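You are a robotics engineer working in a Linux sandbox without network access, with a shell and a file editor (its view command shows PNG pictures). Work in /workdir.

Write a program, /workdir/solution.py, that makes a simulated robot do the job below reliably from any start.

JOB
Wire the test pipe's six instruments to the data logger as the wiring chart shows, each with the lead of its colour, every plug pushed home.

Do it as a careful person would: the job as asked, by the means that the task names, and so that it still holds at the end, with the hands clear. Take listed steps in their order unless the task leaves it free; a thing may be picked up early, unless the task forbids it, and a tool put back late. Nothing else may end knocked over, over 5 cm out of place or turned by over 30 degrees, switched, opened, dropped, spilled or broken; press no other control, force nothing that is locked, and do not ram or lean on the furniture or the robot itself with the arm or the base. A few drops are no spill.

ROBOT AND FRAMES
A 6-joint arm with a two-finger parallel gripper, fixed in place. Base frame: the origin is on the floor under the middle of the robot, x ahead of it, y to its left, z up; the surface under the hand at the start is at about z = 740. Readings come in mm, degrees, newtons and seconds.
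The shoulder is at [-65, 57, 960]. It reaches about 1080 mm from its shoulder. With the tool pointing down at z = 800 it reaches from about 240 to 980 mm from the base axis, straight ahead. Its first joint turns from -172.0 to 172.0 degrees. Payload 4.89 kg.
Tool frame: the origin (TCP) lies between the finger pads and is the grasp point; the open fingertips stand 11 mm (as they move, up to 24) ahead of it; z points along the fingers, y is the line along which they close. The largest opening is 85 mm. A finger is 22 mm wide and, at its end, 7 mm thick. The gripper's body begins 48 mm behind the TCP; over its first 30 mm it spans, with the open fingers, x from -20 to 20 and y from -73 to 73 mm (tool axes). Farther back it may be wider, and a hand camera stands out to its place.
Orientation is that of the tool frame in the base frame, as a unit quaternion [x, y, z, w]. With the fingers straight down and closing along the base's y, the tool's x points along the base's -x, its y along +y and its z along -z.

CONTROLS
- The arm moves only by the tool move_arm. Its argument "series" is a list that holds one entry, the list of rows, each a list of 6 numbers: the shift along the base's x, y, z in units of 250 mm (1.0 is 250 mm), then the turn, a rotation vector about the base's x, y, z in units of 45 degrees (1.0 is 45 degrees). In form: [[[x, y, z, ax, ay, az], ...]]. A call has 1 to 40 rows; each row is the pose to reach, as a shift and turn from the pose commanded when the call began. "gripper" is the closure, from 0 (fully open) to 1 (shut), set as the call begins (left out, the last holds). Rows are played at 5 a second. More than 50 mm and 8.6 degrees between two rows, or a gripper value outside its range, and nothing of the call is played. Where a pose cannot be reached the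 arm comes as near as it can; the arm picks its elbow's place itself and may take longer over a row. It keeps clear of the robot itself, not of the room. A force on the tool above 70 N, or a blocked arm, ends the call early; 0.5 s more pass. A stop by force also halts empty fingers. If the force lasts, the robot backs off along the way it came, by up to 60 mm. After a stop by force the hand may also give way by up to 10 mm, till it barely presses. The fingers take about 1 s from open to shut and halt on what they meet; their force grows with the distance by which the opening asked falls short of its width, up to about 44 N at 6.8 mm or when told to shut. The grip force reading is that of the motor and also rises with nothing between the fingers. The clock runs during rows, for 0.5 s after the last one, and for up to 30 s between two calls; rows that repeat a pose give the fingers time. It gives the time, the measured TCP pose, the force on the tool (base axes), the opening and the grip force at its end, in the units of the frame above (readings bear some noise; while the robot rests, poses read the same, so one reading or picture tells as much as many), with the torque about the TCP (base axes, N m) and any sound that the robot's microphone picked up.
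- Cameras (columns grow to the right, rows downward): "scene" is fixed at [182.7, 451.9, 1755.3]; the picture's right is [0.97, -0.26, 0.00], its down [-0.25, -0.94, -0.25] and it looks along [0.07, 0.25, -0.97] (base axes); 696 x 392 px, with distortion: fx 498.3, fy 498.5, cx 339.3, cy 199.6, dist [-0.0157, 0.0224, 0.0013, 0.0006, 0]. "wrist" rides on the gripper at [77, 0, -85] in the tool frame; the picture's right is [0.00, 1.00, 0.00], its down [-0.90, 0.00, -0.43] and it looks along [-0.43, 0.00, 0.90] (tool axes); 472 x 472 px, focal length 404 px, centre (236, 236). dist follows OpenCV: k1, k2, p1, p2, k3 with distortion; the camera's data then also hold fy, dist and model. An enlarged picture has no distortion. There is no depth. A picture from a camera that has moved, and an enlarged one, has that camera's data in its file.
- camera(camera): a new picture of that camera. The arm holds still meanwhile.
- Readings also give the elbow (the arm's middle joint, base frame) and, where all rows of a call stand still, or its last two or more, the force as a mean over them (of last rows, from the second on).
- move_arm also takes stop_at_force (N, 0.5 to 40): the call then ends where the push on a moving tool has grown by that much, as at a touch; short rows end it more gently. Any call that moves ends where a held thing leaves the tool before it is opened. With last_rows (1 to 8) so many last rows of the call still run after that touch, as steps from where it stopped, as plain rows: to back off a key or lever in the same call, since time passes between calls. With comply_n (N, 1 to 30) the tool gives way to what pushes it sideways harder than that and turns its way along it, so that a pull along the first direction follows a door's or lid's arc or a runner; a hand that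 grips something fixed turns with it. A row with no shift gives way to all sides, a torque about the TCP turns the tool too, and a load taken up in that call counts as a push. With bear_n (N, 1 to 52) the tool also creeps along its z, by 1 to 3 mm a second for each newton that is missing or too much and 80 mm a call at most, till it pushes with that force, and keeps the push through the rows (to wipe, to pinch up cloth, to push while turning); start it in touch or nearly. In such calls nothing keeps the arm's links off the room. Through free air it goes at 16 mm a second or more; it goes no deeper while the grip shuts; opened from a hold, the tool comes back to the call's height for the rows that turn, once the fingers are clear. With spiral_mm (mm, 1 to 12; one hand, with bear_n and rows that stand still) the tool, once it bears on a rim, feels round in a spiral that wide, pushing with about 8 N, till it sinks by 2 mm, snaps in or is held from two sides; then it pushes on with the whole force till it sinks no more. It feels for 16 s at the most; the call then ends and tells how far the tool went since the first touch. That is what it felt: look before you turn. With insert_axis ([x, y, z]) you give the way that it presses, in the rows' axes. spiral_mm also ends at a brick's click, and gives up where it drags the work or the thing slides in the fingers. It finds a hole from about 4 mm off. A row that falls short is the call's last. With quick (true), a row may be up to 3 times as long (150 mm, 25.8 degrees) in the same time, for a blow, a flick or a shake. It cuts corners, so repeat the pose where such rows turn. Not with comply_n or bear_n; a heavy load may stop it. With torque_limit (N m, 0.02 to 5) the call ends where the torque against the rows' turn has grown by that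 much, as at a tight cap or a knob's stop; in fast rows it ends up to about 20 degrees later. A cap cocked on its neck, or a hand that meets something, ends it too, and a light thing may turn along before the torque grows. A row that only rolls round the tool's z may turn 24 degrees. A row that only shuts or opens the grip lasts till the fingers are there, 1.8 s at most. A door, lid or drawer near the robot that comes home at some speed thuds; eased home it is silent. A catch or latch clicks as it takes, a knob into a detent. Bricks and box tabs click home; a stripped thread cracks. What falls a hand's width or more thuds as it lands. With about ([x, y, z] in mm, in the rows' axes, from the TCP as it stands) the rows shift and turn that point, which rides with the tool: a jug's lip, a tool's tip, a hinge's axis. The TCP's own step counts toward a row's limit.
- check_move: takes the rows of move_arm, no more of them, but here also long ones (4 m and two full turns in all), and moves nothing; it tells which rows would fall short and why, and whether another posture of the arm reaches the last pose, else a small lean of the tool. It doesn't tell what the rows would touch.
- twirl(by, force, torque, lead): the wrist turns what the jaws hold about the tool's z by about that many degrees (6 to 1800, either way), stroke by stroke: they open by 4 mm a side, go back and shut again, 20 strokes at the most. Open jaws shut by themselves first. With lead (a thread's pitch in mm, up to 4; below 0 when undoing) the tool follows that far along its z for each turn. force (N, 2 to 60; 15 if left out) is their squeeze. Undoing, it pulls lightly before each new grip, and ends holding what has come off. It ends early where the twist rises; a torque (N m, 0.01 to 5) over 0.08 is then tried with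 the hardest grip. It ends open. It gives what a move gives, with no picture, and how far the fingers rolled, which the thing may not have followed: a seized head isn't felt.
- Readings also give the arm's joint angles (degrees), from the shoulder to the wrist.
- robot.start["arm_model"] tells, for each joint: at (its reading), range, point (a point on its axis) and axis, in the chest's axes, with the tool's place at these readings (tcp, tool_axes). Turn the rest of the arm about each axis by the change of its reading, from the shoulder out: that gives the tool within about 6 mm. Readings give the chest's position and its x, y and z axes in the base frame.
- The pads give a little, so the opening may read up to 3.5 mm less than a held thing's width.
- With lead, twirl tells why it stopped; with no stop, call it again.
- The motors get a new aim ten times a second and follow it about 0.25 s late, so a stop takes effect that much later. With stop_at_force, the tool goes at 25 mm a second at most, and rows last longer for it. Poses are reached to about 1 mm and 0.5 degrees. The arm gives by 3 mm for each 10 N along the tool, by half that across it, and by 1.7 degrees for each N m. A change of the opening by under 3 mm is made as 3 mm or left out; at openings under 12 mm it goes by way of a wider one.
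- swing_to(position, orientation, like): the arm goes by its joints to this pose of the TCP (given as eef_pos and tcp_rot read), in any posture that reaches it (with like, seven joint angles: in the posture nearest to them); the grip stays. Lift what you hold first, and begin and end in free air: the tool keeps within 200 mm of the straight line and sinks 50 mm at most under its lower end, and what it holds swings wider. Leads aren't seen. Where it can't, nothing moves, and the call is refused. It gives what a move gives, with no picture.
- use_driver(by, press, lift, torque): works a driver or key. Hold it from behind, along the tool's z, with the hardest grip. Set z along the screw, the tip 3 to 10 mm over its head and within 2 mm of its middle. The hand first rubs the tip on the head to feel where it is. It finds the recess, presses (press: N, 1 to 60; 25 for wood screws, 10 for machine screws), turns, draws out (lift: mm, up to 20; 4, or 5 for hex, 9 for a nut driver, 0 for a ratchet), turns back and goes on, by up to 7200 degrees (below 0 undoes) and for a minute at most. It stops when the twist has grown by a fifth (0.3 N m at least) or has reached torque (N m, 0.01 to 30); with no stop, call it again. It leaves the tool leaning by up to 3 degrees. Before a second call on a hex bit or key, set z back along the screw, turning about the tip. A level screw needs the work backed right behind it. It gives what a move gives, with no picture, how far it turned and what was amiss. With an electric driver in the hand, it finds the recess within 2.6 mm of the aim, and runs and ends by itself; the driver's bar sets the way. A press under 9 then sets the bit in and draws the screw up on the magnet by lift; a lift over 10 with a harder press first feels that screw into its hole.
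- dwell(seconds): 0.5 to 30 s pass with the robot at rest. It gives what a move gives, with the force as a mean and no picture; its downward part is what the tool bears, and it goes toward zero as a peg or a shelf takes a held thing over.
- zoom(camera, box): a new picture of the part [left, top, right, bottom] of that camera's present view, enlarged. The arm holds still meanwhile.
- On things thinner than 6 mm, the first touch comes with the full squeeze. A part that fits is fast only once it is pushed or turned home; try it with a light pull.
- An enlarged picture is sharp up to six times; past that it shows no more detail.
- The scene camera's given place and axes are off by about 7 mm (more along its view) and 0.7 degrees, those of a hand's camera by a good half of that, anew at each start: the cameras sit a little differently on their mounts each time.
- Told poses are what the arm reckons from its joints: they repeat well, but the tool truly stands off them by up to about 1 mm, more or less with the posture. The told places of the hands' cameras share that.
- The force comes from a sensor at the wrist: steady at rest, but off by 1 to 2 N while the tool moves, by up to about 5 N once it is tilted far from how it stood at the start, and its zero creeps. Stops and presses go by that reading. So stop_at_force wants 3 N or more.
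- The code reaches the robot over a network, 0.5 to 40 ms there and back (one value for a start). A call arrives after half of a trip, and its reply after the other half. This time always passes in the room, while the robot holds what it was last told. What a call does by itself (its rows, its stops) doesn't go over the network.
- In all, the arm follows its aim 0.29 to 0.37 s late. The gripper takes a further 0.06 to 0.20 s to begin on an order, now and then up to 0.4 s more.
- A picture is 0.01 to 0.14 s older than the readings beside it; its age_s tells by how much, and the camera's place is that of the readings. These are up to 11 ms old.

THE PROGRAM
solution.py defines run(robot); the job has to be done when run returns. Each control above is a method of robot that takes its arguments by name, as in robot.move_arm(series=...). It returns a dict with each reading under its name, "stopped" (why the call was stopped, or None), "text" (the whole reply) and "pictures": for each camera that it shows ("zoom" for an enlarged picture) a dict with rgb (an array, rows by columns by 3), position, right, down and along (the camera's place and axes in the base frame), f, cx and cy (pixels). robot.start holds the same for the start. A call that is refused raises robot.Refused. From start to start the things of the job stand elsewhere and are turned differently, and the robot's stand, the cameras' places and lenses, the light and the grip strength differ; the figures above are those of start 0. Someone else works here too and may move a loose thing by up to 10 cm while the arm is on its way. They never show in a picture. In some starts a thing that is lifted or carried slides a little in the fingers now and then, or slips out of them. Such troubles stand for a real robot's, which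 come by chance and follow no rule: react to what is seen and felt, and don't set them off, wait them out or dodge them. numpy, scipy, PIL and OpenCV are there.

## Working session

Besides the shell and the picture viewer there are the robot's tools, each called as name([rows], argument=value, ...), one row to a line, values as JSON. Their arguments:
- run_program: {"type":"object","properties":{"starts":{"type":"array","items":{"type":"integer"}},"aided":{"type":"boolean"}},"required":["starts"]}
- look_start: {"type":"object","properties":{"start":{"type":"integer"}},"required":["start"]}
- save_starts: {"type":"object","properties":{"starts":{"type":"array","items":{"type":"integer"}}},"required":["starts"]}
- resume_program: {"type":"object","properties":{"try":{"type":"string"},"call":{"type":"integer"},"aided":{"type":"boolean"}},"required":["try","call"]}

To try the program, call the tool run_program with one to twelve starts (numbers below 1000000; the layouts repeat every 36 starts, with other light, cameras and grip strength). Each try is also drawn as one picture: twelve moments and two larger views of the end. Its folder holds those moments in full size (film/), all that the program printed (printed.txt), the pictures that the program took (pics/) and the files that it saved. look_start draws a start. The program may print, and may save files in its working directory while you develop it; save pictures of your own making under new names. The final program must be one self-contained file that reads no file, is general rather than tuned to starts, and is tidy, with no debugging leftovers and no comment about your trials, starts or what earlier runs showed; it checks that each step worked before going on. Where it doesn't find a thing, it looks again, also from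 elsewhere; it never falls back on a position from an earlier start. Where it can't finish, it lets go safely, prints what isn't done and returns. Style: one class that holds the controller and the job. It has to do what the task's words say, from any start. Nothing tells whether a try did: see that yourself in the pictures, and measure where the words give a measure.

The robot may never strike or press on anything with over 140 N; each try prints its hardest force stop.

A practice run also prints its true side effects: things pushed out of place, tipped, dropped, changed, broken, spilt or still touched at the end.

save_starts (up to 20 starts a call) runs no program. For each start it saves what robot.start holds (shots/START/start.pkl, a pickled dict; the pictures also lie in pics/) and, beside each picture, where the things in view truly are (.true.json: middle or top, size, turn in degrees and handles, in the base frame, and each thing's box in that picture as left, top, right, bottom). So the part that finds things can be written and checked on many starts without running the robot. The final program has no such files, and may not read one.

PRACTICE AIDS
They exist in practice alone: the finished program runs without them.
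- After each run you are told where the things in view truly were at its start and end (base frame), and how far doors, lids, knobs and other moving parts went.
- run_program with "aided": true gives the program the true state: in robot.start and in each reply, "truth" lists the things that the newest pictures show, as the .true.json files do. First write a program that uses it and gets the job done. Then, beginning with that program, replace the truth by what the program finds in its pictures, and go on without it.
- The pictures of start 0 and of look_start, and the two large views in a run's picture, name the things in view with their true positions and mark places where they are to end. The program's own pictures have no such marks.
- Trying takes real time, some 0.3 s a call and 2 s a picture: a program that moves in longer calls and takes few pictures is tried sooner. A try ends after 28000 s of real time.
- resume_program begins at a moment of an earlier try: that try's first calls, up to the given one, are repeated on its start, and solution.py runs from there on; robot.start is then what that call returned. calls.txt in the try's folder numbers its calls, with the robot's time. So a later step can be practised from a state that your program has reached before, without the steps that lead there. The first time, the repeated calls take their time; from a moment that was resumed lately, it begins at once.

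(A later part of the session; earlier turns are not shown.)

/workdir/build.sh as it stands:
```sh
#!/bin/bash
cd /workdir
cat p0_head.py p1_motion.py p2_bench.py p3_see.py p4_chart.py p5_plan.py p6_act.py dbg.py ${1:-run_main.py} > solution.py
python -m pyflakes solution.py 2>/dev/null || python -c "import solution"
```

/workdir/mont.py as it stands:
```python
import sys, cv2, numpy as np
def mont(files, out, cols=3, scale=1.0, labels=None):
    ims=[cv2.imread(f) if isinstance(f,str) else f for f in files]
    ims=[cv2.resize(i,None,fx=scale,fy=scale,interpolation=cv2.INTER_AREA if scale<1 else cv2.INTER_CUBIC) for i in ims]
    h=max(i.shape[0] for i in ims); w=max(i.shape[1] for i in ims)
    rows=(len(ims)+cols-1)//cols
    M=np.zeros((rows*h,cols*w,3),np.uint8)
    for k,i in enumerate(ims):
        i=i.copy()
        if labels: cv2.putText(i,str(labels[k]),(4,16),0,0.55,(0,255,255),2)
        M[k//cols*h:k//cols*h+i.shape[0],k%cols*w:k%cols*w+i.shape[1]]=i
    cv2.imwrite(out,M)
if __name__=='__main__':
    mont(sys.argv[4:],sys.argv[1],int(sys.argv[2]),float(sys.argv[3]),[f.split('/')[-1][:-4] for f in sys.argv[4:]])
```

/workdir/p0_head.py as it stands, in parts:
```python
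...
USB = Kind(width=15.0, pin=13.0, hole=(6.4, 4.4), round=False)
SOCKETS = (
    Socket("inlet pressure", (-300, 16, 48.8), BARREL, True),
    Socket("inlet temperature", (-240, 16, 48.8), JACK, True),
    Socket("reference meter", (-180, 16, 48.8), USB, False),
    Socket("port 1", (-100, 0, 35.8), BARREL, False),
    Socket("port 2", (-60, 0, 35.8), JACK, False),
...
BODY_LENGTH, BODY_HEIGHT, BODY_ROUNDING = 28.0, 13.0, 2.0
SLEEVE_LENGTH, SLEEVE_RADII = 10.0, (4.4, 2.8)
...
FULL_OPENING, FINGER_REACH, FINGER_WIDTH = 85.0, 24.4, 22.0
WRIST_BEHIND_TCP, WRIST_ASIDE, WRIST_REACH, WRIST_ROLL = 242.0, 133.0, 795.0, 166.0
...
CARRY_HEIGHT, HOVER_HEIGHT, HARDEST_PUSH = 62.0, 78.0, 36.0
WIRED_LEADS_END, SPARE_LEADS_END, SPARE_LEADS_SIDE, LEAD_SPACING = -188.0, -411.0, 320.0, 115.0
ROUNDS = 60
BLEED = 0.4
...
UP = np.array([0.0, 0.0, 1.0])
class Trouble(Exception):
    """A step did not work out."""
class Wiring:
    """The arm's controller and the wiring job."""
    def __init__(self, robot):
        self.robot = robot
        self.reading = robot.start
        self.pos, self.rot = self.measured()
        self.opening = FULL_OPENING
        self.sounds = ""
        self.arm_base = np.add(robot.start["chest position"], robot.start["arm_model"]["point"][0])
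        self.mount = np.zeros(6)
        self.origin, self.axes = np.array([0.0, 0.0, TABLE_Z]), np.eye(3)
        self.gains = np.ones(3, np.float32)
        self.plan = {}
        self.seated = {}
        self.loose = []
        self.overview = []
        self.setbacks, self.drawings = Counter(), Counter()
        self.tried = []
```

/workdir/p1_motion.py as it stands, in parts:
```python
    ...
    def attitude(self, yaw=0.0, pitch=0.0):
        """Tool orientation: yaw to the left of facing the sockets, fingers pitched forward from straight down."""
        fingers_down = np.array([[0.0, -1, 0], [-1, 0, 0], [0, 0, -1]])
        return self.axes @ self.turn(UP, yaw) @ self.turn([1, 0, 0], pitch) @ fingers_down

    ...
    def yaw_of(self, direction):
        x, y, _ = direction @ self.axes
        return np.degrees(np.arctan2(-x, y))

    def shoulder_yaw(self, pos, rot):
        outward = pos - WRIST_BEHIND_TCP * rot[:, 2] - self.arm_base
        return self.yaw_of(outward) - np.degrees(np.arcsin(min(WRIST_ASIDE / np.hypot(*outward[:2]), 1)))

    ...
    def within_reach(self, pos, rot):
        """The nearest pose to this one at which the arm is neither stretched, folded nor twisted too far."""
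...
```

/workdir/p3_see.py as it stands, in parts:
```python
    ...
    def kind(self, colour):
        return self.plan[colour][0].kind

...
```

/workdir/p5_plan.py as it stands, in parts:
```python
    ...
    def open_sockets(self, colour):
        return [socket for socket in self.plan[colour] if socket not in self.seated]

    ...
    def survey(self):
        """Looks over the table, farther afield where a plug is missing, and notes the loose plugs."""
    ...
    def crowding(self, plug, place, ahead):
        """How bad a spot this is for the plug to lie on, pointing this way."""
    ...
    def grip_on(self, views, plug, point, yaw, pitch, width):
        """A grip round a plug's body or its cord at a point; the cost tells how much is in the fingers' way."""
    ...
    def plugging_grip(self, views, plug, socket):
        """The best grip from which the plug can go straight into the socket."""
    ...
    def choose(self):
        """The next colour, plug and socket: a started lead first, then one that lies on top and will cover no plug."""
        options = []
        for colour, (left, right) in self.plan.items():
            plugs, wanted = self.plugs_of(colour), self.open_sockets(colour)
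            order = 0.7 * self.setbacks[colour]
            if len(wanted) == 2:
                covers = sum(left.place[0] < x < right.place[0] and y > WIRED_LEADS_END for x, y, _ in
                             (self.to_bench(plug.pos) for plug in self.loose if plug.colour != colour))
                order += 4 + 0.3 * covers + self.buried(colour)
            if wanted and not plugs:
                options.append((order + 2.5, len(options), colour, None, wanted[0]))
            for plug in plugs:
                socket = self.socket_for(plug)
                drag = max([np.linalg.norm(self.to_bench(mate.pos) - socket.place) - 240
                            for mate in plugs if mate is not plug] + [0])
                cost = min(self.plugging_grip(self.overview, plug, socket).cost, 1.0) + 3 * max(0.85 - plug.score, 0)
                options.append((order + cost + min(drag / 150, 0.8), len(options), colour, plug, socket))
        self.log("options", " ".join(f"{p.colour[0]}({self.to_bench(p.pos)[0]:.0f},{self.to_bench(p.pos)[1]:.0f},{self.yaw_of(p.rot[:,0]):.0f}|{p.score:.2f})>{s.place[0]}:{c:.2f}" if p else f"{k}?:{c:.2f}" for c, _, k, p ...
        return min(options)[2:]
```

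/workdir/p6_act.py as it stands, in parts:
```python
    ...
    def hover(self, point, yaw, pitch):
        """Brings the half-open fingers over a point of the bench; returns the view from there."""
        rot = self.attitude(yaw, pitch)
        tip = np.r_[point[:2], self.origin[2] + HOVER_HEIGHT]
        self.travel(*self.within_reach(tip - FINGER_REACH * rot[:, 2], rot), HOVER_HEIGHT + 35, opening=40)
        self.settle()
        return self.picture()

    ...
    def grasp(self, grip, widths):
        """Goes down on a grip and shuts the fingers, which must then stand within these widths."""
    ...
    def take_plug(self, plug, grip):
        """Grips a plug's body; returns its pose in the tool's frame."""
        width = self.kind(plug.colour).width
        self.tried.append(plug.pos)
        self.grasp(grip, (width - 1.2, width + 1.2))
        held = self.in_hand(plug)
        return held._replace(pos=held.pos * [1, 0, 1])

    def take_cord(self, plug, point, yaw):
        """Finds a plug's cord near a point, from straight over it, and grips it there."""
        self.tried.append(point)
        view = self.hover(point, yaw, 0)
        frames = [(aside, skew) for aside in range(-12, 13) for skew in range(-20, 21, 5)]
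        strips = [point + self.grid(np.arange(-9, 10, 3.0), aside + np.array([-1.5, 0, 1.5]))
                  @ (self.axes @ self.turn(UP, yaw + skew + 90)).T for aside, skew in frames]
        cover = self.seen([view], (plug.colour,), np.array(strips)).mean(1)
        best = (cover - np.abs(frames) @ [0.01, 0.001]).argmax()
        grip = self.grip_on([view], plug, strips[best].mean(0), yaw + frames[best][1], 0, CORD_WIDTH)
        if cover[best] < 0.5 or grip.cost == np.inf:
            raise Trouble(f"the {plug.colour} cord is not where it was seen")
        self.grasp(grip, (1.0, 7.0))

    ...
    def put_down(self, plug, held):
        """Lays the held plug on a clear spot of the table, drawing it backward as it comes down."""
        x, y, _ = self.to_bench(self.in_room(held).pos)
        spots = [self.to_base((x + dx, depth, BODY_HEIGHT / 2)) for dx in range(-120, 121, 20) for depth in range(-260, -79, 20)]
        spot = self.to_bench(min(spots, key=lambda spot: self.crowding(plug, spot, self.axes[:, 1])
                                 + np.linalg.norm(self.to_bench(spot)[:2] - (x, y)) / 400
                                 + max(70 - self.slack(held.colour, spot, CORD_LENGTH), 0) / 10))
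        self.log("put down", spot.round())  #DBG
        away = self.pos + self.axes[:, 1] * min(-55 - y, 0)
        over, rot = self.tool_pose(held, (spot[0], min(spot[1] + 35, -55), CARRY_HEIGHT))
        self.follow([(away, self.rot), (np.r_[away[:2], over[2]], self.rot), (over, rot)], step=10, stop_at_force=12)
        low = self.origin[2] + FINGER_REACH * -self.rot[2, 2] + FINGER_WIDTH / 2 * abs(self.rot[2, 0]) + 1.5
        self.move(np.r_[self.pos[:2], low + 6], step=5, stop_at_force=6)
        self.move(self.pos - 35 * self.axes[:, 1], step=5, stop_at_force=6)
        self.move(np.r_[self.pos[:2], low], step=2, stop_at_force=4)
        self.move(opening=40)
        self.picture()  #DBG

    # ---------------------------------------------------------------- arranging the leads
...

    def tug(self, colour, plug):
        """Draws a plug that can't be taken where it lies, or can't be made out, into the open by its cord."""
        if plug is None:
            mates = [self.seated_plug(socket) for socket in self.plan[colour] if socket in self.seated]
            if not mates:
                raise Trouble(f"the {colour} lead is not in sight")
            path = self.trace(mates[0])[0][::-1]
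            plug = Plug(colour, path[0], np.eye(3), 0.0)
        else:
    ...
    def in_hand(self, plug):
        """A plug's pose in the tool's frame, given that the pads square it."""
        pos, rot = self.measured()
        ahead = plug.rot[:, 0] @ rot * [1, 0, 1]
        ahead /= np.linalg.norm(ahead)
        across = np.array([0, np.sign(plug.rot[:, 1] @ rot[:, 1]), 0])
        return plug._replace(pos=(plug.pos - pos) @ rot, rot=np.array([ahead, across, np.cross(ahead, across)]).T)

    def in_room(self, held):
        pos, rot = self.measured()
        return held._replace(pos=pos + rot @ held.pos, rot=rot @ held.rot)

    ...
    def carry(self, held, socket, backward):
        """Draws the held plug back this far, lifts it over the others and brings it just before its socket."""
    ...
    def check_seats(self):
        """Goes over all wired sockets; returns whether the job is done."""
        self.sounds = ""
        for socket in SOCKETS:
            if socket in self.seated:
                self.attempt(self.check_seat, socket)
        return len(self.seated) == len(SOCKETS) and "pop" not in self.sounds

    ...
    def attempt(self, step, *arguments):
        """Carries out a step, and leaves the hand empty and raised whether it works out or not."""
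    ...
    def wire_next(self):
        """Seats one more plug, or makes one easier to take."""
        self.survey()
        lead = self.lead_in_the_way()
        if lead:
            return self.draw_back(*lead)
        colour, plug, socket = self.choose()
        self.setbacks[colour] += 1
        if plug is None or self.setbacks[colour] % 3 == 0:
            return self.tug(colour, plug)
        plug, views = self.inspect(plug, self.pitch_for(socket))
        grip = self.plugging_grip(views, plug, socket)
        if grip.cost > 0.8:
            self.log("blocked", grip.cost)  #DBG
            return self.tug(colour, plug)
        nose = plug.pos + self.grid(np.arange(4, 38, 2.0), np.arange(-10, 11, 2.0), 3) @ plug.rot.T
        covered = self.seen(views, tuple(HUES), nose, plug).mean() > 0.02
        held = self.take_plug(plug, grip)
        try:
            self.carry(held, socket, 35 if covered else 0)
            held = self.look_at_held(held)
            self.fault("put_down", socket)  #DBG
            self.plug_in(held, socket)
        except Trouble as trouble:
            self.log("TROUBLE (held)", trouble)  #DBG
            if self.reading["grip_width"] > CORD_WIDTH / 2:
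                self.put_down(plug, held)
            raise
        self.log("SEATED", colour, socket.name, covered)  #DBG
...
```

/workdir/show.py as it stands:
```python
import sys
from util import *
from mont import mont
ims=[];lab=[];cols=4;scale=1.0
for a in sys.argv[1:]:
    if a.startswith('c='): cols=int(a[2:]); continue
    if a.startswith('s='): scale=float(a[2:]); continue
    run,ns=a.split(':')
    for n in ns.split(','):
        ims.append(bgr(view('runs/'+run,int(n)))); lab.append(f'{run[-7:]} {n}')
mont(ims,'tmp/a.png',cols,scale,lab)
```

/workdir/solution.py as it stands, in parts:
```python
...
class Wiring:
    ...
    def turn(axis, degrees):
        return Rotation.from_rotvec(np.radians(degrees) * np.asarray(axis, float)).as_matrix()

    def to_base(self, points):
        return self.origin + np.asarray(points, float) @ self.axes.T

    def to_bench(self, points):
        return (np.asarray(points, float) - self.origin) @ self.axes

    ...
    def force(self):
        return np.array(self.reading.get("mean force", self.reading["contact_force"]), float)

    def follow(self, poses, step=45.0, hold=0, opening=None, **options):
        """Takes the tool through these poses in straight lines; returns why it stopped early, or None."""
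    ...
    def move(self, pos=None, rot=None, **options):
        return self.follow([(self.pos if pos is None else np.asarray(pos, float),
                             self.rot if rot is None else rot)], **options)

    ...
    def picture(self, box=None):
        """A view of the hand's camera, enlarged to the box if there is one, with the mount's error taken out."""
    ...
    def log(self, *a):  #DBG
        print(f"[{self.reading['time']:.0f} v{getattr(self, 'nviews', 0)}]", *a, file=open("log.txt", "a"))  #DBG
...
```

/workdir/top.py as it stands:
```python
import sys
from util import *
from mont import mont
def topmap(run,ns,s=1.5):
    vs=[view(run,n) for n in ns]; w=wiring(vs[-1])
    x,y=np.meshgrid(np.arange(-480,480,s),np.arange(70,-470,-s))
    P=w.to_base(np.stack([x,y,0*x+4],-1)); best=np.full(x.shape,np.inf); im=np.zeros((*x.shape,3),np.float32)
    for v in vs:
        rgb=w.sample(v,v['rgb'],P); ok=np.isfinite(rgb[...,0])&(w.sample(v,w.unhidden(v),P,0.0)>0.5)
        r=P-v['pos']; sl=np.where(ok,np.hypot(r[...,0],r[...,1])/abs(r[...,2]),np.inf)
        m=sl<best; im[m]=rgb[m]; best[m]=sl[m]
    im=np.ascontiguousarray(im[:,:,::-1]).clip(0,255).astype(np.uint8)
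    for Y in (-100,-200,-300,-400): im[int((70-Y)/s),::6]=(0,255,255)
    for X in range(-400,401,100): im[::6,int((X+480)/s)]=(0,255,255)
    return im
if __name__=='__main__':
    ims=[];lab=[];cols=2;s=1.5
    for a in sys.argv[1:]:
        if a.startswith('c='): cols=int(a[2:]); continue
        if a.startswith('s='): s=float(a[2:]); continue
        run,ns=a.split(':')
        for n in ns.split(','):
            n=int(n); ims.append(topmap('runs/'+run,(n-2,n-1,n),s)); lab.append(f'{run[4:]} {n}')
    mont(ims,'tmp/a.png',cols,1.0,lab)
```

View /workdir/tmp/a.png

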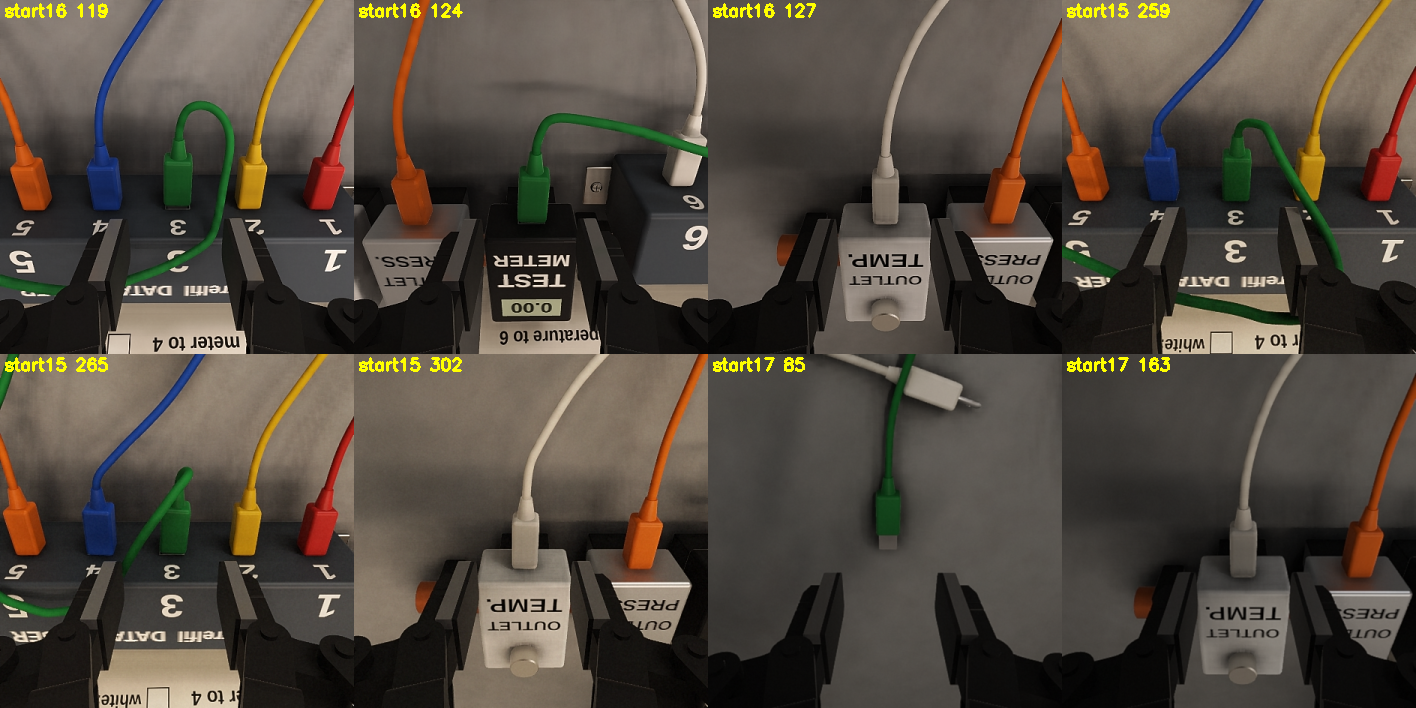

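```bash
cd /workdir && cat run_probe.py util.py t_lead.py | cut -c1-200; grep -n "" runs/015_start15/calls.txt | sed -n '545,575p' | cut -c1-110
```

```text
def run(robot):
    w = Wiring(robot)
    import re
    for z in (42, 135, 250, 368, 420, 470):
        line = []
        for bearing in (-40, -10, 20, 45, 60, 75, 90, 110):
            w.set_bench(0, 0, TABLE_Z, bearing)
            rot = w.attitude(0, 0)
            d = w.turn(UP, bearing)[:, 0]
            radii = list(range(520, 199, -20))
            poses = [np.r_[(w.arm_base + d * r)[:2], TABLE_Z + z] for r in radii]
            series = [[*((p - w.pos) / 250).tolist(), *(Rotation.from_matrix(rot @ w.rot.T).as_rotvec(degrees=True) / 45).tolist()] for p in poses]
            t = robot.check_move(series=[series])["text"]
            m = re.search(r"row (\d+)", t)
            line.append(f"{bearing}:{radii[int(m.group(1)) - 1] if m else 'ok'}")
            if z == 470 and bearing == 60: print(t[:400])
        print(z, line)
import json, numpy as np, cv2
def cam(f):
    d=json.load(open(f.replace('.png','.json')))
    for k in ('position','right','down','along'): d[k]=np.array(d[k],float)
    d['rgb']=cv2.imread(f)[:,:,::-1].copy()
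    return d
def ray(c,u,v):
    x=(u-c['cx'])/c['f']; y=(v-c['cy'])/c.get('fy',c['f'])
    if 'dist' in c:
        p=cv2.undistortPoints(np.array([[[x,y]]],float),np.eye(3),np.array(c['dist'],float))[0,0]; x,y=p
    return c['along']+x*c['right']+y*c['down']
def onz(c,u,v,z):
    r=ray(c,u,v); return c['position']+r*(z-c['position'][2])/r[2]
def proj(c,P):
    d=np.asarray(P,float)-c['position']; z=d@c['along']
    return np.stack([c['cx']+c['f']*(d@c['right'])/z,c['cy']+c.get('fy',c['f'])*(d@c['down'])/z],-1)
def tri(obs):
    A=np.zeros((3,3));b=np.zeros(3)
    for c,u,v in obs:
        r=ray(c,u,v); r/=np.linalg.norm(r); M=np.eye(3)-np.outer(r,r); A+=M;b+=M@c['position']
    return np.linalg.solve(A,b)
def projd(c,P):
    d=np.asarray(P,float)-c['position']; z=d@c['along']
    x=(d@c['right'])/z; y=(d@c['down'])/z
    if 'dist' in c:
        k1,k2,p1,p2,k3=c['dist']; r2=x*x+y*y; g=1+k1*r2+k2*r2**2+k3*r2**3
        x,y=x*g+2*p1*x*y+p2*(r2+2*x*x),y*g+p1*(r2+2*y*y)+2*p2*x*y
    return np.stack([c['cx']+c['f']*x,c['cy']+c.get('fy',c['f'])*y],-1)
def rect(c,O,A,B,ar,br,s,grid=None):
    a=np.arange(ar[0],ar[1],s); b=np.arange(br[1],br[0],-s)
    P=O+a[None,:,None]*A+b[:,None,None]*B
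    uv=projd(c,P).astype(np.float32)
    im=cv2.remap(np.ascontiguousarray(c['rgb'][:,:,::-1]),uv[...,0],uv[...,1],cv2.INTER_CUBIC)
    if grid:
        for x in range(int(np.ceil(ar[0]/grid)*grid),int(ar[1]),grid):
            k=int((x-ar[0])/s); im[::4,k]=(0,255,0); cv2.putText(im,str(x),(k+2,10),0,0.35,(0,255,255),1)
        for y in range(int(np.ceil(br[0]/grid)*grid),int(br[1]),grid):
            k=min(int((br[1]-y)/s),len(im)-1); im[k,::4]=(0,255,0); cv2.putText(im,str(y),(0,k-2),0,0.35,(0,255,255),1)
    return im
import pickle, glob
def view(run,n):
    v=pickle.load(open(f'{run}/views/{n:03d}.pkl','rb'))
    v['rgb']=cv2.imdecode(v['rgb'],1).astype(np.float32)
    v['told']={**v,'pos':v['toldpose'][0],'axes':v['toldpose'][1]}
    return v
def bgr(v): return np.ascontiguousarray(v['rgb'][:,:,::-1]).clip(0,255).astype(np.uint8)
def wiring(v=None):
    import solution as S
    class R: pass
    r=R(); r.start=pickle.load(open('/workdir/shots/0/start.pkl','rb')); w=S.Wiring(r); w.log=lambda *a:print(*a)
    if v is not None: w.origin,w.axes,w.mount=v['bench']
    K=S.SOCKETS; w.plan={'red':(K[0],K[3]),'yellow':(K[1],K[4]),'blue':(K[2],K[6]),'green':(K[5],K[9]),'orange':(K[7],K[10]),'white':(K[8],K[11])}
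    if v is not None and 'state' in v: w.gains=v['state'][0]; w.seated={K[i]:0.0 for i,c in v['state'][1]}
    return w

def draw(w,v,im,p,col=(0,255,0),k=1):
    pts,_=w.outline(v,p)
    for u in w.project(v,p.pos+pts@p.rot.T): cv2.circle(im,tuple((((u+.5)*k-.5)*16).astype(int)),12,col,-1,cv2.LINE_AA,4)
import sys,time
from util import *
import solution as S
def at(run,n):
    vs=[view('runs/'+run,k) for k in (n-2,n-1,n)]; w=wiring(vs[-1]); w.overview=vs
    w.loose=[p for c in w.plan for p in w.loose_plugs(vs,c)]; return w
if __name__=='__main__':
  for a in sys.argv[1:]:
    run,n=a.split(':'); t=time.time(); w=at(run,int(n)); t1=time.time(); print(run,w.lead_in_the_way(), [(p.colour[0],len(w.trace(p)[0]),round(w.trace(p)[1],1)) for p in w.loose], round(t1-t,1),round(
545:545 895.9 s move_arm
546:546 896.9 s dwell
547:547 897.0 s camera
548:548 898.9 s move_arm
549:549 900.0 s dwell
550:550 900.0 s camera
551:551 901.9 s move_arm
552:552 903.0 s dwell
553:553 903.0 s camera
554:554 906.9 s move_arm
555:555 907.9 s dwell
556:556 907.9 s camera
557:557 909.4 s move_arm
558:558 910.4 s dwell
559:559 910.5 s camera
560:560 911.9 s move_arm
561:561 916.0 s move_arm
562:562 917.4 s move_arm
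563:563 918.3 s move_arm
564:564 919.4 s move_arm
565:565 921.3 s move_arm
566:566 925.0 s move_arm
567:567 926.1 s dwell
568:568 926.1 s camera
569:569 928.1 s move_arm
570:570 929.1 s dwell
571:571 929.1 s camera
572:572 932.0 s move_arm
573:573 933.0 s dwell
574:574 933.1 s camera
575:575 938.5 s move_arm
```

```bash
cd /workdir && python - <<'E'
import re
s=open('p5_plan.py').read()
old=s[s.index("                drag = max("):s.index("                cost = min(self.plugging_grip(self.overview")]
new='''                spread = min([(socket.place[0] - self.to_bench(mate.pos)[0]) * (1 if socket is right else -1)
                              for mate in plugs if mate is not plug] + [SPREAD])
'''
s=s.replace(old,new).replace("options.append((order + cost + min(drag / 150, 0.8), len(options)","options.append((order + cost + min(1 - spread / SPREAD, 2), len(options)")
s=s.replace('''"""The next colour, plug and socket: a started lead first, then one that lies on top and will cover no plug."""''','''"""The next colour, plug and socket: a started lead first, then one that lies on top and will cover no plug.

        A lead's first plug is the one whose way to its socket spreads the lead out instead of folding it over.
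        """''')
open('p5_plan.py','w').write(s)
s=open('p0_head.py').read()
s=s.replace("ROUNDS = 60","SPREAD, ROUNDS = 130.0, 60")
open('p0_head.py','w').write(s)
s=open('p6_act.py').read()
s=s.replace("rot), HOVER_HEIGHT + 35, opening=40)","rot), HOVER_HEIGHT + 60, opening=40)")
s=s.replace('''        self.grasp(grip, (width - 1.2, width + 1.2))
''','''        self.grasp(grip, (BODY_HEIGHT - 1.2, width + 1.2))
        if self.reading["grip_width"] < width - 1.2:
            self.turn_over(plug)
            raise Trouble(f"the {plug.colour} plug lay on its side")
''')
s=s.replace('''    def take_cord(self''','''    def turn_over(self, plug):
        """Takes a flat plug that lies on its side by its upper edge, and tips it over onto its face."""
        away = np.cross(UP, plug.rot[:, 0])
        away *= np.copysign(1 / np.linalg.norm(away), away @ (self.to_base((0, -1000, 0)) - plug.pos))
        tip = self.to_bench(self.pos + FINGER_REACH * self.rot[:, 2])[2]
        self.move(opening=BODY_HEIGHT + 8)
        self.move(self.pos + UP * (plug.pos[2] - self.origin[2] + 1 - tip), hold=1)
        self.move(opening=0)
        edge = plug.pos + (BODY_HEIGHT / 2 - BODY_ROUNDING) * (away - UP)
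        rolls = [self.turn(np.cross(UP, away), angle) for angle in range(7, 57, 7)]
        self.follow([(edge + 2 * UP + roll @ (self.pos - edge), roll @ self.rot) for roll in rolls], stop_at_force=8)
        self.log("rolled", self.force().round(1), self.reading["grip_width"]); self.picture()  #DBG
        self.move(self.pos + 2 * UP, opening=BODY_HEIGHT + 6, hold=3)
        self.move(self.pos + 25 * away, step=3, stop_at_force=8)
        self.picture()  #DBG

    def take_cord(self''')
open('p6_act.py','w').write(s)
E
cat > run_resume.py <<'E'


def run(robot):
    import pickle
    run, n, rounds = open("/workdir/resume.txt").read().split()
    v = pickle.load(open(f"/workdir/runs/{run}/views/{int(n):03d}.pkl", "rb"))
    w = Wiring(robot)
    w.origin, w.axes, w.mount = v["bench"]
    K = SOCKETS
    w.plan = {'red': (K[0], K[3]), 'yellow': (K[1], K[4]), 'blue': (K[2], K[6]), 'green': (K[5], K[9]), 'orange': (K[7], K[10]), 'white': (K[8], K[11])}
    w.gains, w.seated = v["state"][0], {K[i]: c for i, c in v["state"][1]}
    w.opening = robot.start["grip_width"]
    for _ in range(int(rounds)):
        if len(w.seated) < len(SOCKETS) and "pop" not in w.sounds:
            w.attempt(w.wire_next)
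        elif w.check_seats():
            break
    w.survey()
    print(len(w.seated))
E
echo "015_start15 116 3" > resume.txt; ./build.sh run_resume.py; grep -n "arm_model\|start\[" solution.py | cut -c1-150
```

```text
72:        self.arm_base = np.add(robot.start["chest position"], robot.start["arm_model"]["point"][0])
200:        start[2], end[2] = max(start[2], level), max(end[2], level)
201:        poses = [(start, self.rot)] if start[2] > self.pos[2] + 1 else []
215:            self.note(self.robot.swing_to(position=list(start["eef_pos"]), orientation=list(start["tcp_rot"]),
216:                                          like=list(start["joint angles"])))
432:        scene = self.view_of(self.robot.start["pictures"]["scene"])
1294:    w.opening = robot.start["grip_width"]
```

resume_program(try="015_start15", call=547)

```text
start 15: the program ran to its end; ended at 1010 s after 81 calls; force stops 0; side effects: none; picture: runs/016_start15/film.png
truly, at the start (base frame, mm): red lead middle [577.0, 566.0, 743.0]; red plug middle [678.0, 611.0, 746.0], turned -83.0 degrees; red plug middle [686.0, 548.0, 746.0], turned -83.0 degrees; yellow lead middle [566.0, 255.0, 743.0]; yellow plug middle [643.0, 336.0, 746.0], turned -57.0 degrees; yellow plug middle [678.0, 283.0, 746.0], turned -57.0 degrees; blue lead middle [527.0, 452.0, 743.0]; blue plug middle [640.0, 460.0, 746.0], turned -103.0 degrees; blue plug middle [626.0, 398.0, 746.0], turned -103.0 degrees; green lead middle [573.0, -137.0, 743.0]; green plug middle [659.0, -64.0, 746.0], turned -67.0 degrees; green plug middle [685.0, -123.0, 746.0], turned -67.0 degrees; orange lead middle [520.0, 134.0, 743.0]; orange plug middle [587.0, 222.0, 746.0], turned -54.0 degrees; orange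 plug middle [625.0, 171.0, 746.0], turned -54.0 degrees; white lead middle [598.0, 27.0, 743.0]
truly, at the end (base frame, mm): red lead middle [630.0, 464.0, 765.0]; red plug middle [731.0, 560.0, 789.0], turned -90.0 degrees; red plug middle [716.0, 360.0, 776.0], turned -90.0 degrees; yellow lead middle [628.0, 417.0, 762.0]; yellow plug middle [733.0, 500.0, 789.0], turned -90.0 degrees; yellow plug middle [718.0, 320.0, 776.0], turned -90.0 degrees; blue lead middle [630.0, 345.0, 765.0]; blue plug middle [732.0, 440.0, 789.0], turned -90.0 degrees; blue plug middle [717.0, 240.0, 776.0], turned -90.0 degrees; green lead middle [604.0, 71.0, 773.0]; green plug middle [607.0, -43.0, 747.0], turned 127.0 degrees; green plug middle [732.0, 80.0, 789.0], turned -90.0 degrees; orange lead middle [628.0, 107.0, 762.0]; orange plug middle [716.0, 200.0, 776.0], turned -90.0 degrees; orange plug middle [731.0, 20.0, 789.0], turned -90.0 degrees; white lead middle [630.0, 57.0, 763.0]
setback: the green plug lay on its side
setback: the green plug lay on its side
setback: the fingers met something on the way down
11
```

```bash
cd /workdir && grep -vE "places|options" runs/016_start15/log.txt | cut -c1-140; python show.py 016_start15:5,6,7,12,13,14,17,18 c=4 s=0.7
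```

```text
[913 v5] inspect green [ 301.  -124.3    6.5] [ 5.8 -0.6 -0.1] 0.79 0.78
[920 v5] grasp [ 297.  -124.6   26.9] 0.02 [ 0.7 -1.  -0.1] [ 0.4 -0.8 -0. ] 12.9 28.6
[926 v5] rolled [ 0.1 -1.6  1.7] 13.3
[930 v7] TROUBLE the green plug lay on its side
[953 v12] inspect green [ 301.5 -122.9    6.7] [ 6.6 -0.5  0.3] 0.83 0.85
[960 v12] grasp [ 298.1 -123.4   27. ] 0.42 [ 0.4 -0.6 -0.1] [ 0.2 -0.8 -0.2] 13.3 29.0
[966 v12] rolled [ 0.1 -3.   1.5] 12.9
[970 v14] TROUBLE the green plug lay on its side
[985 v17] tug green 3.61 6 [ 265. -130.    6.] -78 60 [-31. -97.   0.]
[997 v18]   call: stopped in row 17: the force on the tool changed b None [ 0.9 -1.4  2.6]
[997 v18] TROUBLE the fingers met something on the way down
```

View /workdir/tmp/a.png

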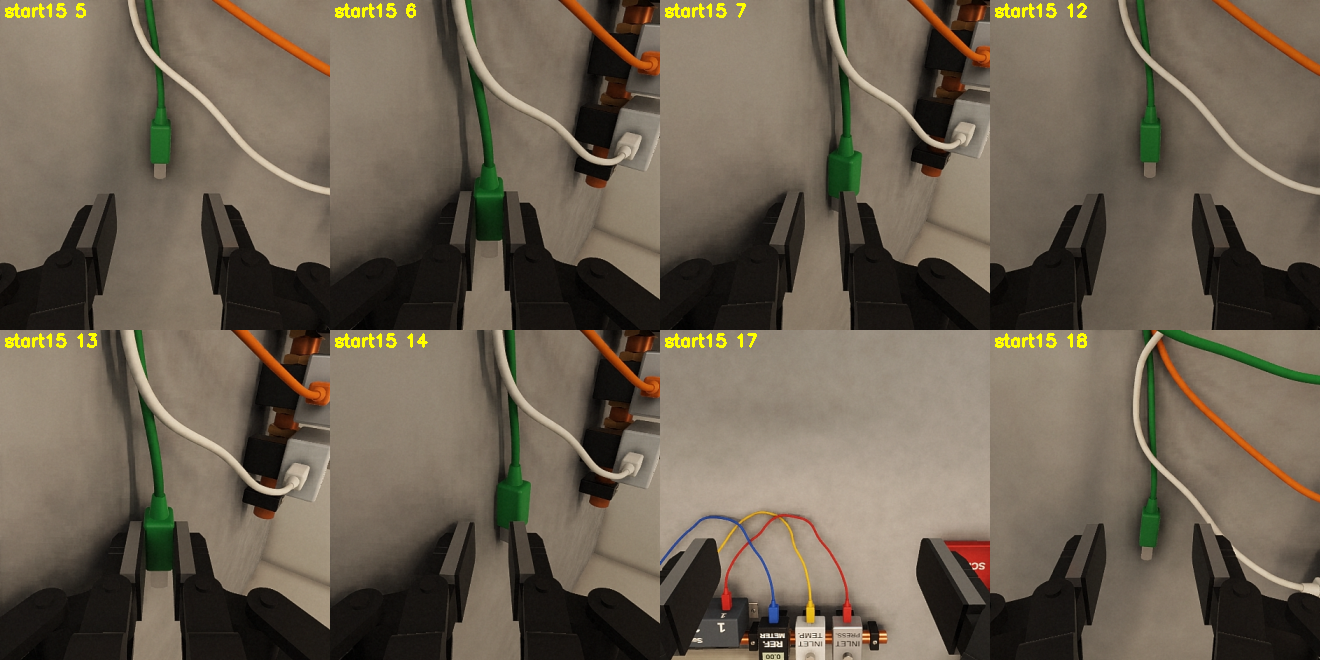

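```bash
cd /workdir && python - <<'E'
s=open('p6_act.py').read()
s=s.replace('''        if self.reading["grip_width"] < width - 1.2:
            self.turn_over(plug)
            raise Trouble(f"the {plug.colour} plug lay on its side")
''','')
s=s.replace('''        away = np.cross(UP, plug.rot[:, 0])
        away *= np.copysign(1 / np.linalg.norm(away), away @ (self.to_base((0, -1000, 0)) - plug.pos))
''','''        self.tippings += 1
        away = self.axes[:, 0] * (-1) ** self.tippings
''')
s=s.replace("self.move(self.pos + UP * (plug.pos[2] - self.origin[2] + 1 - tip), hold=1)","self.move(self.pos + UP * (USB.width / 2 + 1 - tip), hold=1)")
s=s.replace("edge = plug.pos + (BODY_HEIGHT / 2 - BODY_ROUNDING) * (away - UP)","edge = np.r_[plug.pos[:2], self.origin[2] + BODY_ROUNDING] + (BODY_HEIGHT / 2 - BODY_ROUNDING) * away")
s=s.replace('''        self.move(opening=40)
        self.picture()  #DBG
''','''        self.picture()  #DBG
        if self.on_its_side(held):
            self.turn_over(self.in_room(held))
        else:
            self.move(opening=40)
        self.picture()  #DBG
''')
s=s.replace('''    def turn_over(self''','''    def on_its_side(self, held):
        return BODY_HEIGHT - 1.2 < self.reading["grip_width"] < self.kind(held.colour).width - 1.2

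    def turn_over(self''')
s=s.replace('''            self.carry(held, socket, 35 if covered else 0)
''','''            if self.on_its_side(held):
                raise Trouble(f"the {colour} plug lies on its side")
            self.carry(held, socket, 35 if covered else 0)
''')
open('p6_act.py','w').write(s)
s=open('p0_head.py').read()
s=s.replace("        self.tried = []\n","        self.tried = []\n        self.tippings = 0\n")
open('p0_head.py','w').write(s)
E
echo "015_start15 116 5" > resume.txt; ./build.sh run_resume.py
```

```text
(no output)
```

resume_program(try="015_start15", call=547)

```text
start 15: the program ran to its end; ended at 1143 s after 169 calls; force stops 0; side effects: none; picture: runs/017_start15/film.png
truly, at the start (base frame, mm): red lead middle [577.0, 566.0, 743.0]; red plug middle [678.0, 611.0, 746.0], turned -83.0 degrees; red plug middle [686.0, 548.0, 746.0], turned -83.0 degrees; yellow lead middle [566.0, 255.0, 743.0]; yellow plug middle [643.0, 336.0, 746.0], turned -57.0 degrees; yellow plug middle [678.0, 283.0, 746.0], turned -57.0 degrees; blue lead middle [527.0, 452.0, 743.0]; blue plug middle [640.0, 460.0, 746.0], turned -103.0 degrees; blue plug middle [626.0, 398.0, 746.0], turned -103.0 degrees; green lead middle [573.0, -137.0, 743.0]; green plug middle [659.0, -64.0, 746.0], turned -67.0 degrees; green plug middle [685.0, -123.0, 746.0], turned -67.0 degrees; orange lead middle [520.0, 134.0, 743.0]; orange plug middle [587.0, 222.0, 746.0], turned -54.0 degrees; orange plug middle [625.0, 171.0, 746.0], turned -54.0 degrees; white lead middle [598.0, 27.0, 743.0]
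truly, at the end (base frame, mm): red lead middle [630.0, 464.0, 765.0]; red plug middle [731.0, 560.0, 789.0], turned -90.0 degrees; red plug middle [716.0, 360.0, 776.0], turned -90.0 degrees; yellow lead middle [628.0, 417.0, 762.0]; yellow plug middle [733.0, 500.0, 789.0], turned -90.0 degrees; yellow plug middle [718.0, 320.0, 776.0], turned -90.0 degrees; blue lead middle [630.0, 345.0, 765.0]; blue plug middle [732.0, 440.0, 789.0], turned -90.0 degrees; blue plug middle [717.0, 240.0, 776.0], turned -90.0 degrees; green lead middle [585.0, 55.0, 761.0]; green plug middle [542.0, 160.0, 753.0], turned -27.0 degrees; green plug middle [732.0, 80.0, 789.0], turned -90.0 degrees; orange lead middle [628.0, 106.0, 762.0]; orange plug middle [716.0, 200.0, 776.0], turned -90.0 degrees; orange plug middle [731.0, 20.0, 789.0], turned -90.0 degrees; white lead middle [630.0, 57.0, 764.0]
setback: the green plug lies on its side
setback: the green plug lies on its side
setback: the green plug lies on its side
setback: the green plug lies on its side
11
```

```bash
cd /workdir && grep -vE "places|options|seat " runs/017_start15/log.txt | cut -c1-140; python show.py 017_start15:6,7,8,12,14,15,16,17 c=4 s=0.7
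```

```text
[916 v5] inspect green [ 300.8 -124.1    7.3] [ 5.6 -0.7  0. ] 0.8 0.83
[922 v5] grasp [ 297.2 -124.4   26.8] 0.02 [ 0.6 -0.5  0.2] [ 0.4 -0.5  0. ] 13.3 28.7
[922 v5] TROUBLE (held) the green plug lies on its side
[922 v5] put down [ 301. -160.    6.]
[941 v6]   call: stopped in row 8: the force on the tool changed by None [ 0.   0.6 -1.2]
[941 v6] rolled [ 0.   0.6 -1.2] 13.3
[945 v9] TROUBLE the green plug lies on its side
[967 v14] inspect green [ 287.6 -144.4    6.8] [22.1 -0.7  0.5] 0.87 0.83
[974 v14] grasp [ 284.3 -145.4   27.1] 0.02 [ 0.9 -0.7  0.3] [ 0.9 -0.4  0.4] 12.9 28.5
[974 v14] TROUBLE (held) the green plug lies on its side
[974 v14] put down [ 288. -180.    6.]
[991 v15]   call: stopped in row 8: the arm was blocked (forearm on  None [-0.5 -2.   0.4]
[991 v15] rolled [-0.5 -2.   0.4] 13.3
[994 v16]   call: stopped in row 4: the arm was blocked (forearm on  None [ 1.8 -5.2  4.8]
[994 v18] TROUBLE the green plug lies on its side
[1007 v21] tug green 0.28 6 [ 250. -187.    6.] -77 0 [-47. -11.   0.]
[1021 v22] grasp [ 249.6 -184.8   24.8] 0.4 [-0.5 -1.5  4.6] [-1.2 -0.6  5.4] 2.7 28.7
[1024 v22] tugged [ 0.5 -0.9 -0.4] 2.7
[1049 v28] inspect green [ 238.3 -188.5    7. ] [-7.9 -0.5  0.5] 0.77 0.8
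[1057 v28] grasp [ 234.4 -187.4   27. ] 0.02 [ 0.2 -0.1  0.1] [ 0.1 -0.2 -0.1] 12.9 28.5
[1057 v28] TROUBLE (held) the green plug lies on its side
[1057 v28] put down [ 219. -200.    6.]
[1074 v29] rolled [-0.5 -0.5  0.3] 13.3
[1079 v32] TROUBLE the green plug lies on its side
[1102 v37] inspect green [ 217.3 -217.6    8.2] [-4.6 -2.3  0.7] 0.86 0.79
[1108 v37] grasp [ 212.  -216.8   28.7] 0.02 [ 1.4  0.1 -0.3] [ 1.2 -0.  -0.3] 13.3 28.5
[1108 v37] TROUBLE (held) the green plug lies on its side
[1108 v37] put down [ 197. -220.    6.]
[1120 v37]   call: stopped in row 3: the force on the tool changed by None [ 0.5 -1.8  0.4]
[1126 v38] rolled [ 0.6 -1.3  1.3] 12.9
[1130 v41] TROUBLE the green plug lies on its side
```

View /workdir/tmp/a.png

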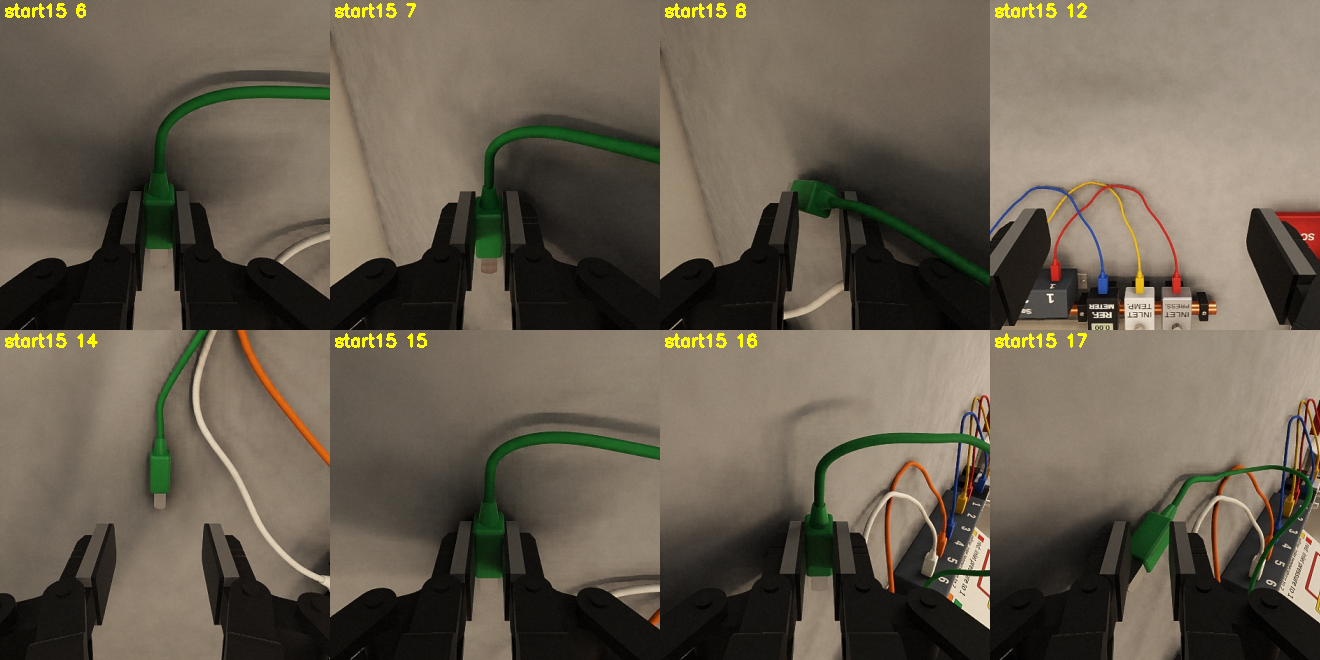

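```bash
cd /workdir && python - <<'E'
s=open('p6_act.py').read()
a=s.index("    def on_its_side(self"); b=s.index("    def take_cord(self")
s=s[:a]+s[b:]
s=s.replace('''        self.picture()  #DBG
        if self.on_its_side(held):
            self.turn_over(self.in_room(held))
        else:
            self.move(opening=40)
''','''        self.move(opening=40)
''')
s=s.replace('''            if self.on_its_side(held):
                raise Trouble(f"the {colour} plug lies on its side")
''','')
s=s.replace('''        held = self.in_hand(plug)
''','''        if self.reading["grip_width"] < width - 1.2:
            self.twisted.add(plug.colour)
            raise Trouble(f"the {plug.colour} plug lies on its side")
        held = self.in_hand(plug)
''')
s=s.replace('''    def tug(self''','''    def winding(self, plug, socket):
        """For a started lead: its seated sleeve's end, the side (1: left) of its open socket, and how far the free
        plug has to turn to face the sockets if the cord is to come out without a loop."""
        mate = next(other for other in self.plan[plug.colour] if other is not socket)
        root = self.to_base(mate.place) - self.axes[:, 1] * (BODY_LENGTH + SLEEVE_LENGTH)
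        side = np.sign(mate.place[0] - socket.place[0])
        bearing = side * self.yaw_of(plug.pos - root) % 360
        usual = bearing + np.clip(bearing - 180, -60, 60) * 1.5
        return root, side, usual + (side * self.yaw_of(plug.rot[:, 0]) - usual + 180) % 360 - 180

    def lay_out(self, views, plug, socket):
        """Swings the free plug of a started lead round its seated mate, so that the cord lies open and untwisted."""
        self.twisted.discard(plug.colour)
        self.tried.append(plug.pos)
        root, side, winding = self.winding(plug, socket)

        def place(bearing, radius):
            return np.r_[root[:2], plug.pos[2]] + self.axes @ self.turn(UP, side * bearing) @ [0, radius, 0]

        end = min(((bearing, radius) for bearing in range(120, 156, 5) for radius in (280, 300, 320)),
                  key=lambda end: self.crowding(plug, place(*end), place(end[0] - 15, 1) - place(0, 0)))
        spin, shoulder = side * (end[0] - 15 - winding), self.shoulder_yaw(plug.pos, self.attitude())
        yaw = min(side * winding + 180 * np.arange(-3, 4), key=lambda yaw: 9 * max(abs(yaw - shoulder) - WRIST_ROLL, 0)
                  + abs(yaw + spin / 2 - shoulder))
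        grip = self.grip_on(views, plug, plug.pos - 2 * plug.rot[:, 0], yaw, 0, self.kind(plug.colour).width)
        self.log("lay out", plug.colour, round(winding), end, round(spin), round(yaw), round(grip.cost, 2))  #DBG
        if grip.cost > 2:
            return self.tug(plug.colour, plug)
        self.grasp(grip, (BODY_HEIGHT - 1.2, USB.width + 1.2))
        start = side * self.yaw_of(plug.pos - root) % 360, np.linalg.norm((plug.pos - root)[:2])
        poses, hold = [(self.pos + 3 * UP, self.rot)], self.pos - plug.pos
        for share in np.linspace(0, 1, 9)[1:]:
            pos = place(start[0] + share * (end[0] - start[0]), start[1] + share ** 0.4 * (end[1] - start[1])) + hold
            roll = np.clip(yaw + share * spin - self.shoulder_yaw(pos, grip.rot), -WRIST_ROLL, WRIST_ROLL)
            poses.append(self.within_reach(pos + 22 * UP, self.attitude(self.shoulder_yaw(pos, grip.rot) + roll)))
        self.follow(poses, step=15, stop_at_force=8)
        self.move(np.r_[self.pos[:2], grip.pos[2]], step=4, stop_at_force=4)
        self.picture()  #DBG
        self.move(opening=40)

    def tug(self''')
s=s.replace('''        grip = self.plugging_grip(views, plug, socket)
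        if grip.cost > 0.8:''','''        if len(self.open_sockets(colour)) == 1 and (colour in self.twisted or self.winding(plug, socket)[2] > 185):
            return self.lay_out(views, plug, socket)
        grip = self.plugging_grip(views, plug, socket)
        if grip.cost > 0.8:''')
s=s.replace("self.setbacks[colour] % 3 == 0","self.setbacks[colour] % 4 == 0")
open('p6_act.py','w').write(s)
s=open('p0_head.py').read()
s=s.replace("        self.tippings = 0\n","        self.twisted = set()\n")
open('p0_head.py','w').write(s)
E
echo "015_start15 116 3" > resume.txt; ./build.sh run_resume.py
```

```text
(no output)
```

resume_program(try="015_start15", call=547)

```text
start 15: the program ran to its end; ended at 1058 s after 111 calls; force stops 0; side effects: none; picture: runs/018_start15/film.png
truly, at the start (base frame, mm): red lead middle [577.0, 566.0, 743.0]; red plug middle [678.0, 611.0, 746.0], turned -83.0 degrees; red plug middle [686.0, 548.0, 746.0], turned -83.0 degrees; yellow lead middle [566.0, 255.0, 743.0]; yellow plug middle [643.0, 336.0, 746.0], turned -57.0 degrees; yellow plug middle [678.0, 283.0, 746.0], turned -57.0 degrees; blue lead middle [527.0, 452.0, 743.0]; blue plug middle [640.0, 460.0, 746.0], turned -103.0 degrees; blue plug middle [626.0, 398.0, 746.0], turned -103.0 degrees; green lead middle [573.0, -137.0, 743.0]; green plug middle [659.0, -64.0, 746.0], turned -67.0 degrees; green plug middle [685.0, -123.0, 746.0], turned -67.0 degrees; orange lead middle [520.0, 134.0, 743.0]; orange plug middle [587.0, 222.0, 746.0], turned -54.0 degrees; orange plug middle [625.0, 171.0, 746.0], turned -54.0 degrees; white lead middle [598.0, 27.0, 743.0]
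truly, at the end (base frame, mm): red lead middle [630.0, 464.0, 765.0]; red plug middle [731.0, 560.0, 789.0], turned -90.0 degrees; red plug middle [716.0, 360.0, 776.0], turned -90.0 degrees; yellow lead middle [628.0, 417.0, 762.0]; yellow plug middle [733.0, 500.0, 789.0], turned -90.0 degrees; yellow plug middle [718.0, 320.0, 776.0], turned -90.0 degrees; blue lead middle [630.0, 345.0, 764.0]; blue plug middle [732.0, 440.0, 789.0], turned -90.0 degrees; blue plug middle [717.0, 240.0, 776.0], turned -90.0 degrees; green lead middle [630.0, 177.0, 765.0]; green plug middle [717.0, 280.0, 776.0], turned -90.0 degrees; green plug middle [732.0, 81.0, 789.0], turned -90.0 degrees; orange lead middle [628.0, 106.0, 762.0]; orange plug middle [716.0, 200.0, 776.0], turned -90.0 degrees; orange plug middle [731.0, 20.0, 789.0], turned -90.0 degrees; white lead middle [630.0, 56.0, 764.0]
12
```

```bash
cd /workdir && grep -vE "options|seat " runs/018_start15/log.txt | cut -c1-140; N=$(ls runs/018_start15/views | wc -l); python top.py 018_start15:9,$N s=1.6
```

```text
[906 v3] places g(300,-126,-84|0.98) {'green': 2.7}
[915 v5] inspect green [ 300.4 -124.2    8.1] [ 5.8 -1.2  0.3] 0.8 0.83
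[915 v5] lay out green 276 (125, 280) -166 96 0.4
[927 v5] grasp [ 299.1 -124.1   26.9] 0.4 [ 0.2 -1.3 -0.1] [ 0.2 -1.2 -0.2] 12.9 28.6
[965 v9] places g(-36,-185,93|0.94) {'green': 0}
[974 v11] inspect green [ -38.3 -183.9    6.1] [-176.5    0.3    0.6] 0.94 0.95
[980 v11] grasp [ -34.5 -183.1   26.8] 0.02 [-0.3 -0.3  0.5] [ 0.  -0.3  0.5] 15.3 28.3
[994 v12] held [ 0.83 -0.21  0.02] [-0.1 -0.1  0.6] 0.91
[994 v12] held [ 1.41 -0.3  -1.09] [-0.  -4.1  0.5] 0.9
[999 v12] enter (0, 0) 4.5 [0.2 0.3] [-0.2 -5.5  0.8]
[1001 v12] push 2 0.4 [-0.   0.4] [ 0.2 -9.   0.7] snap
[1002 v12] push 5 -0.4 [-0.   0.5] [  0.7 -14.6   2.4] None
[1002 v12] SEATED green port 3 False
```

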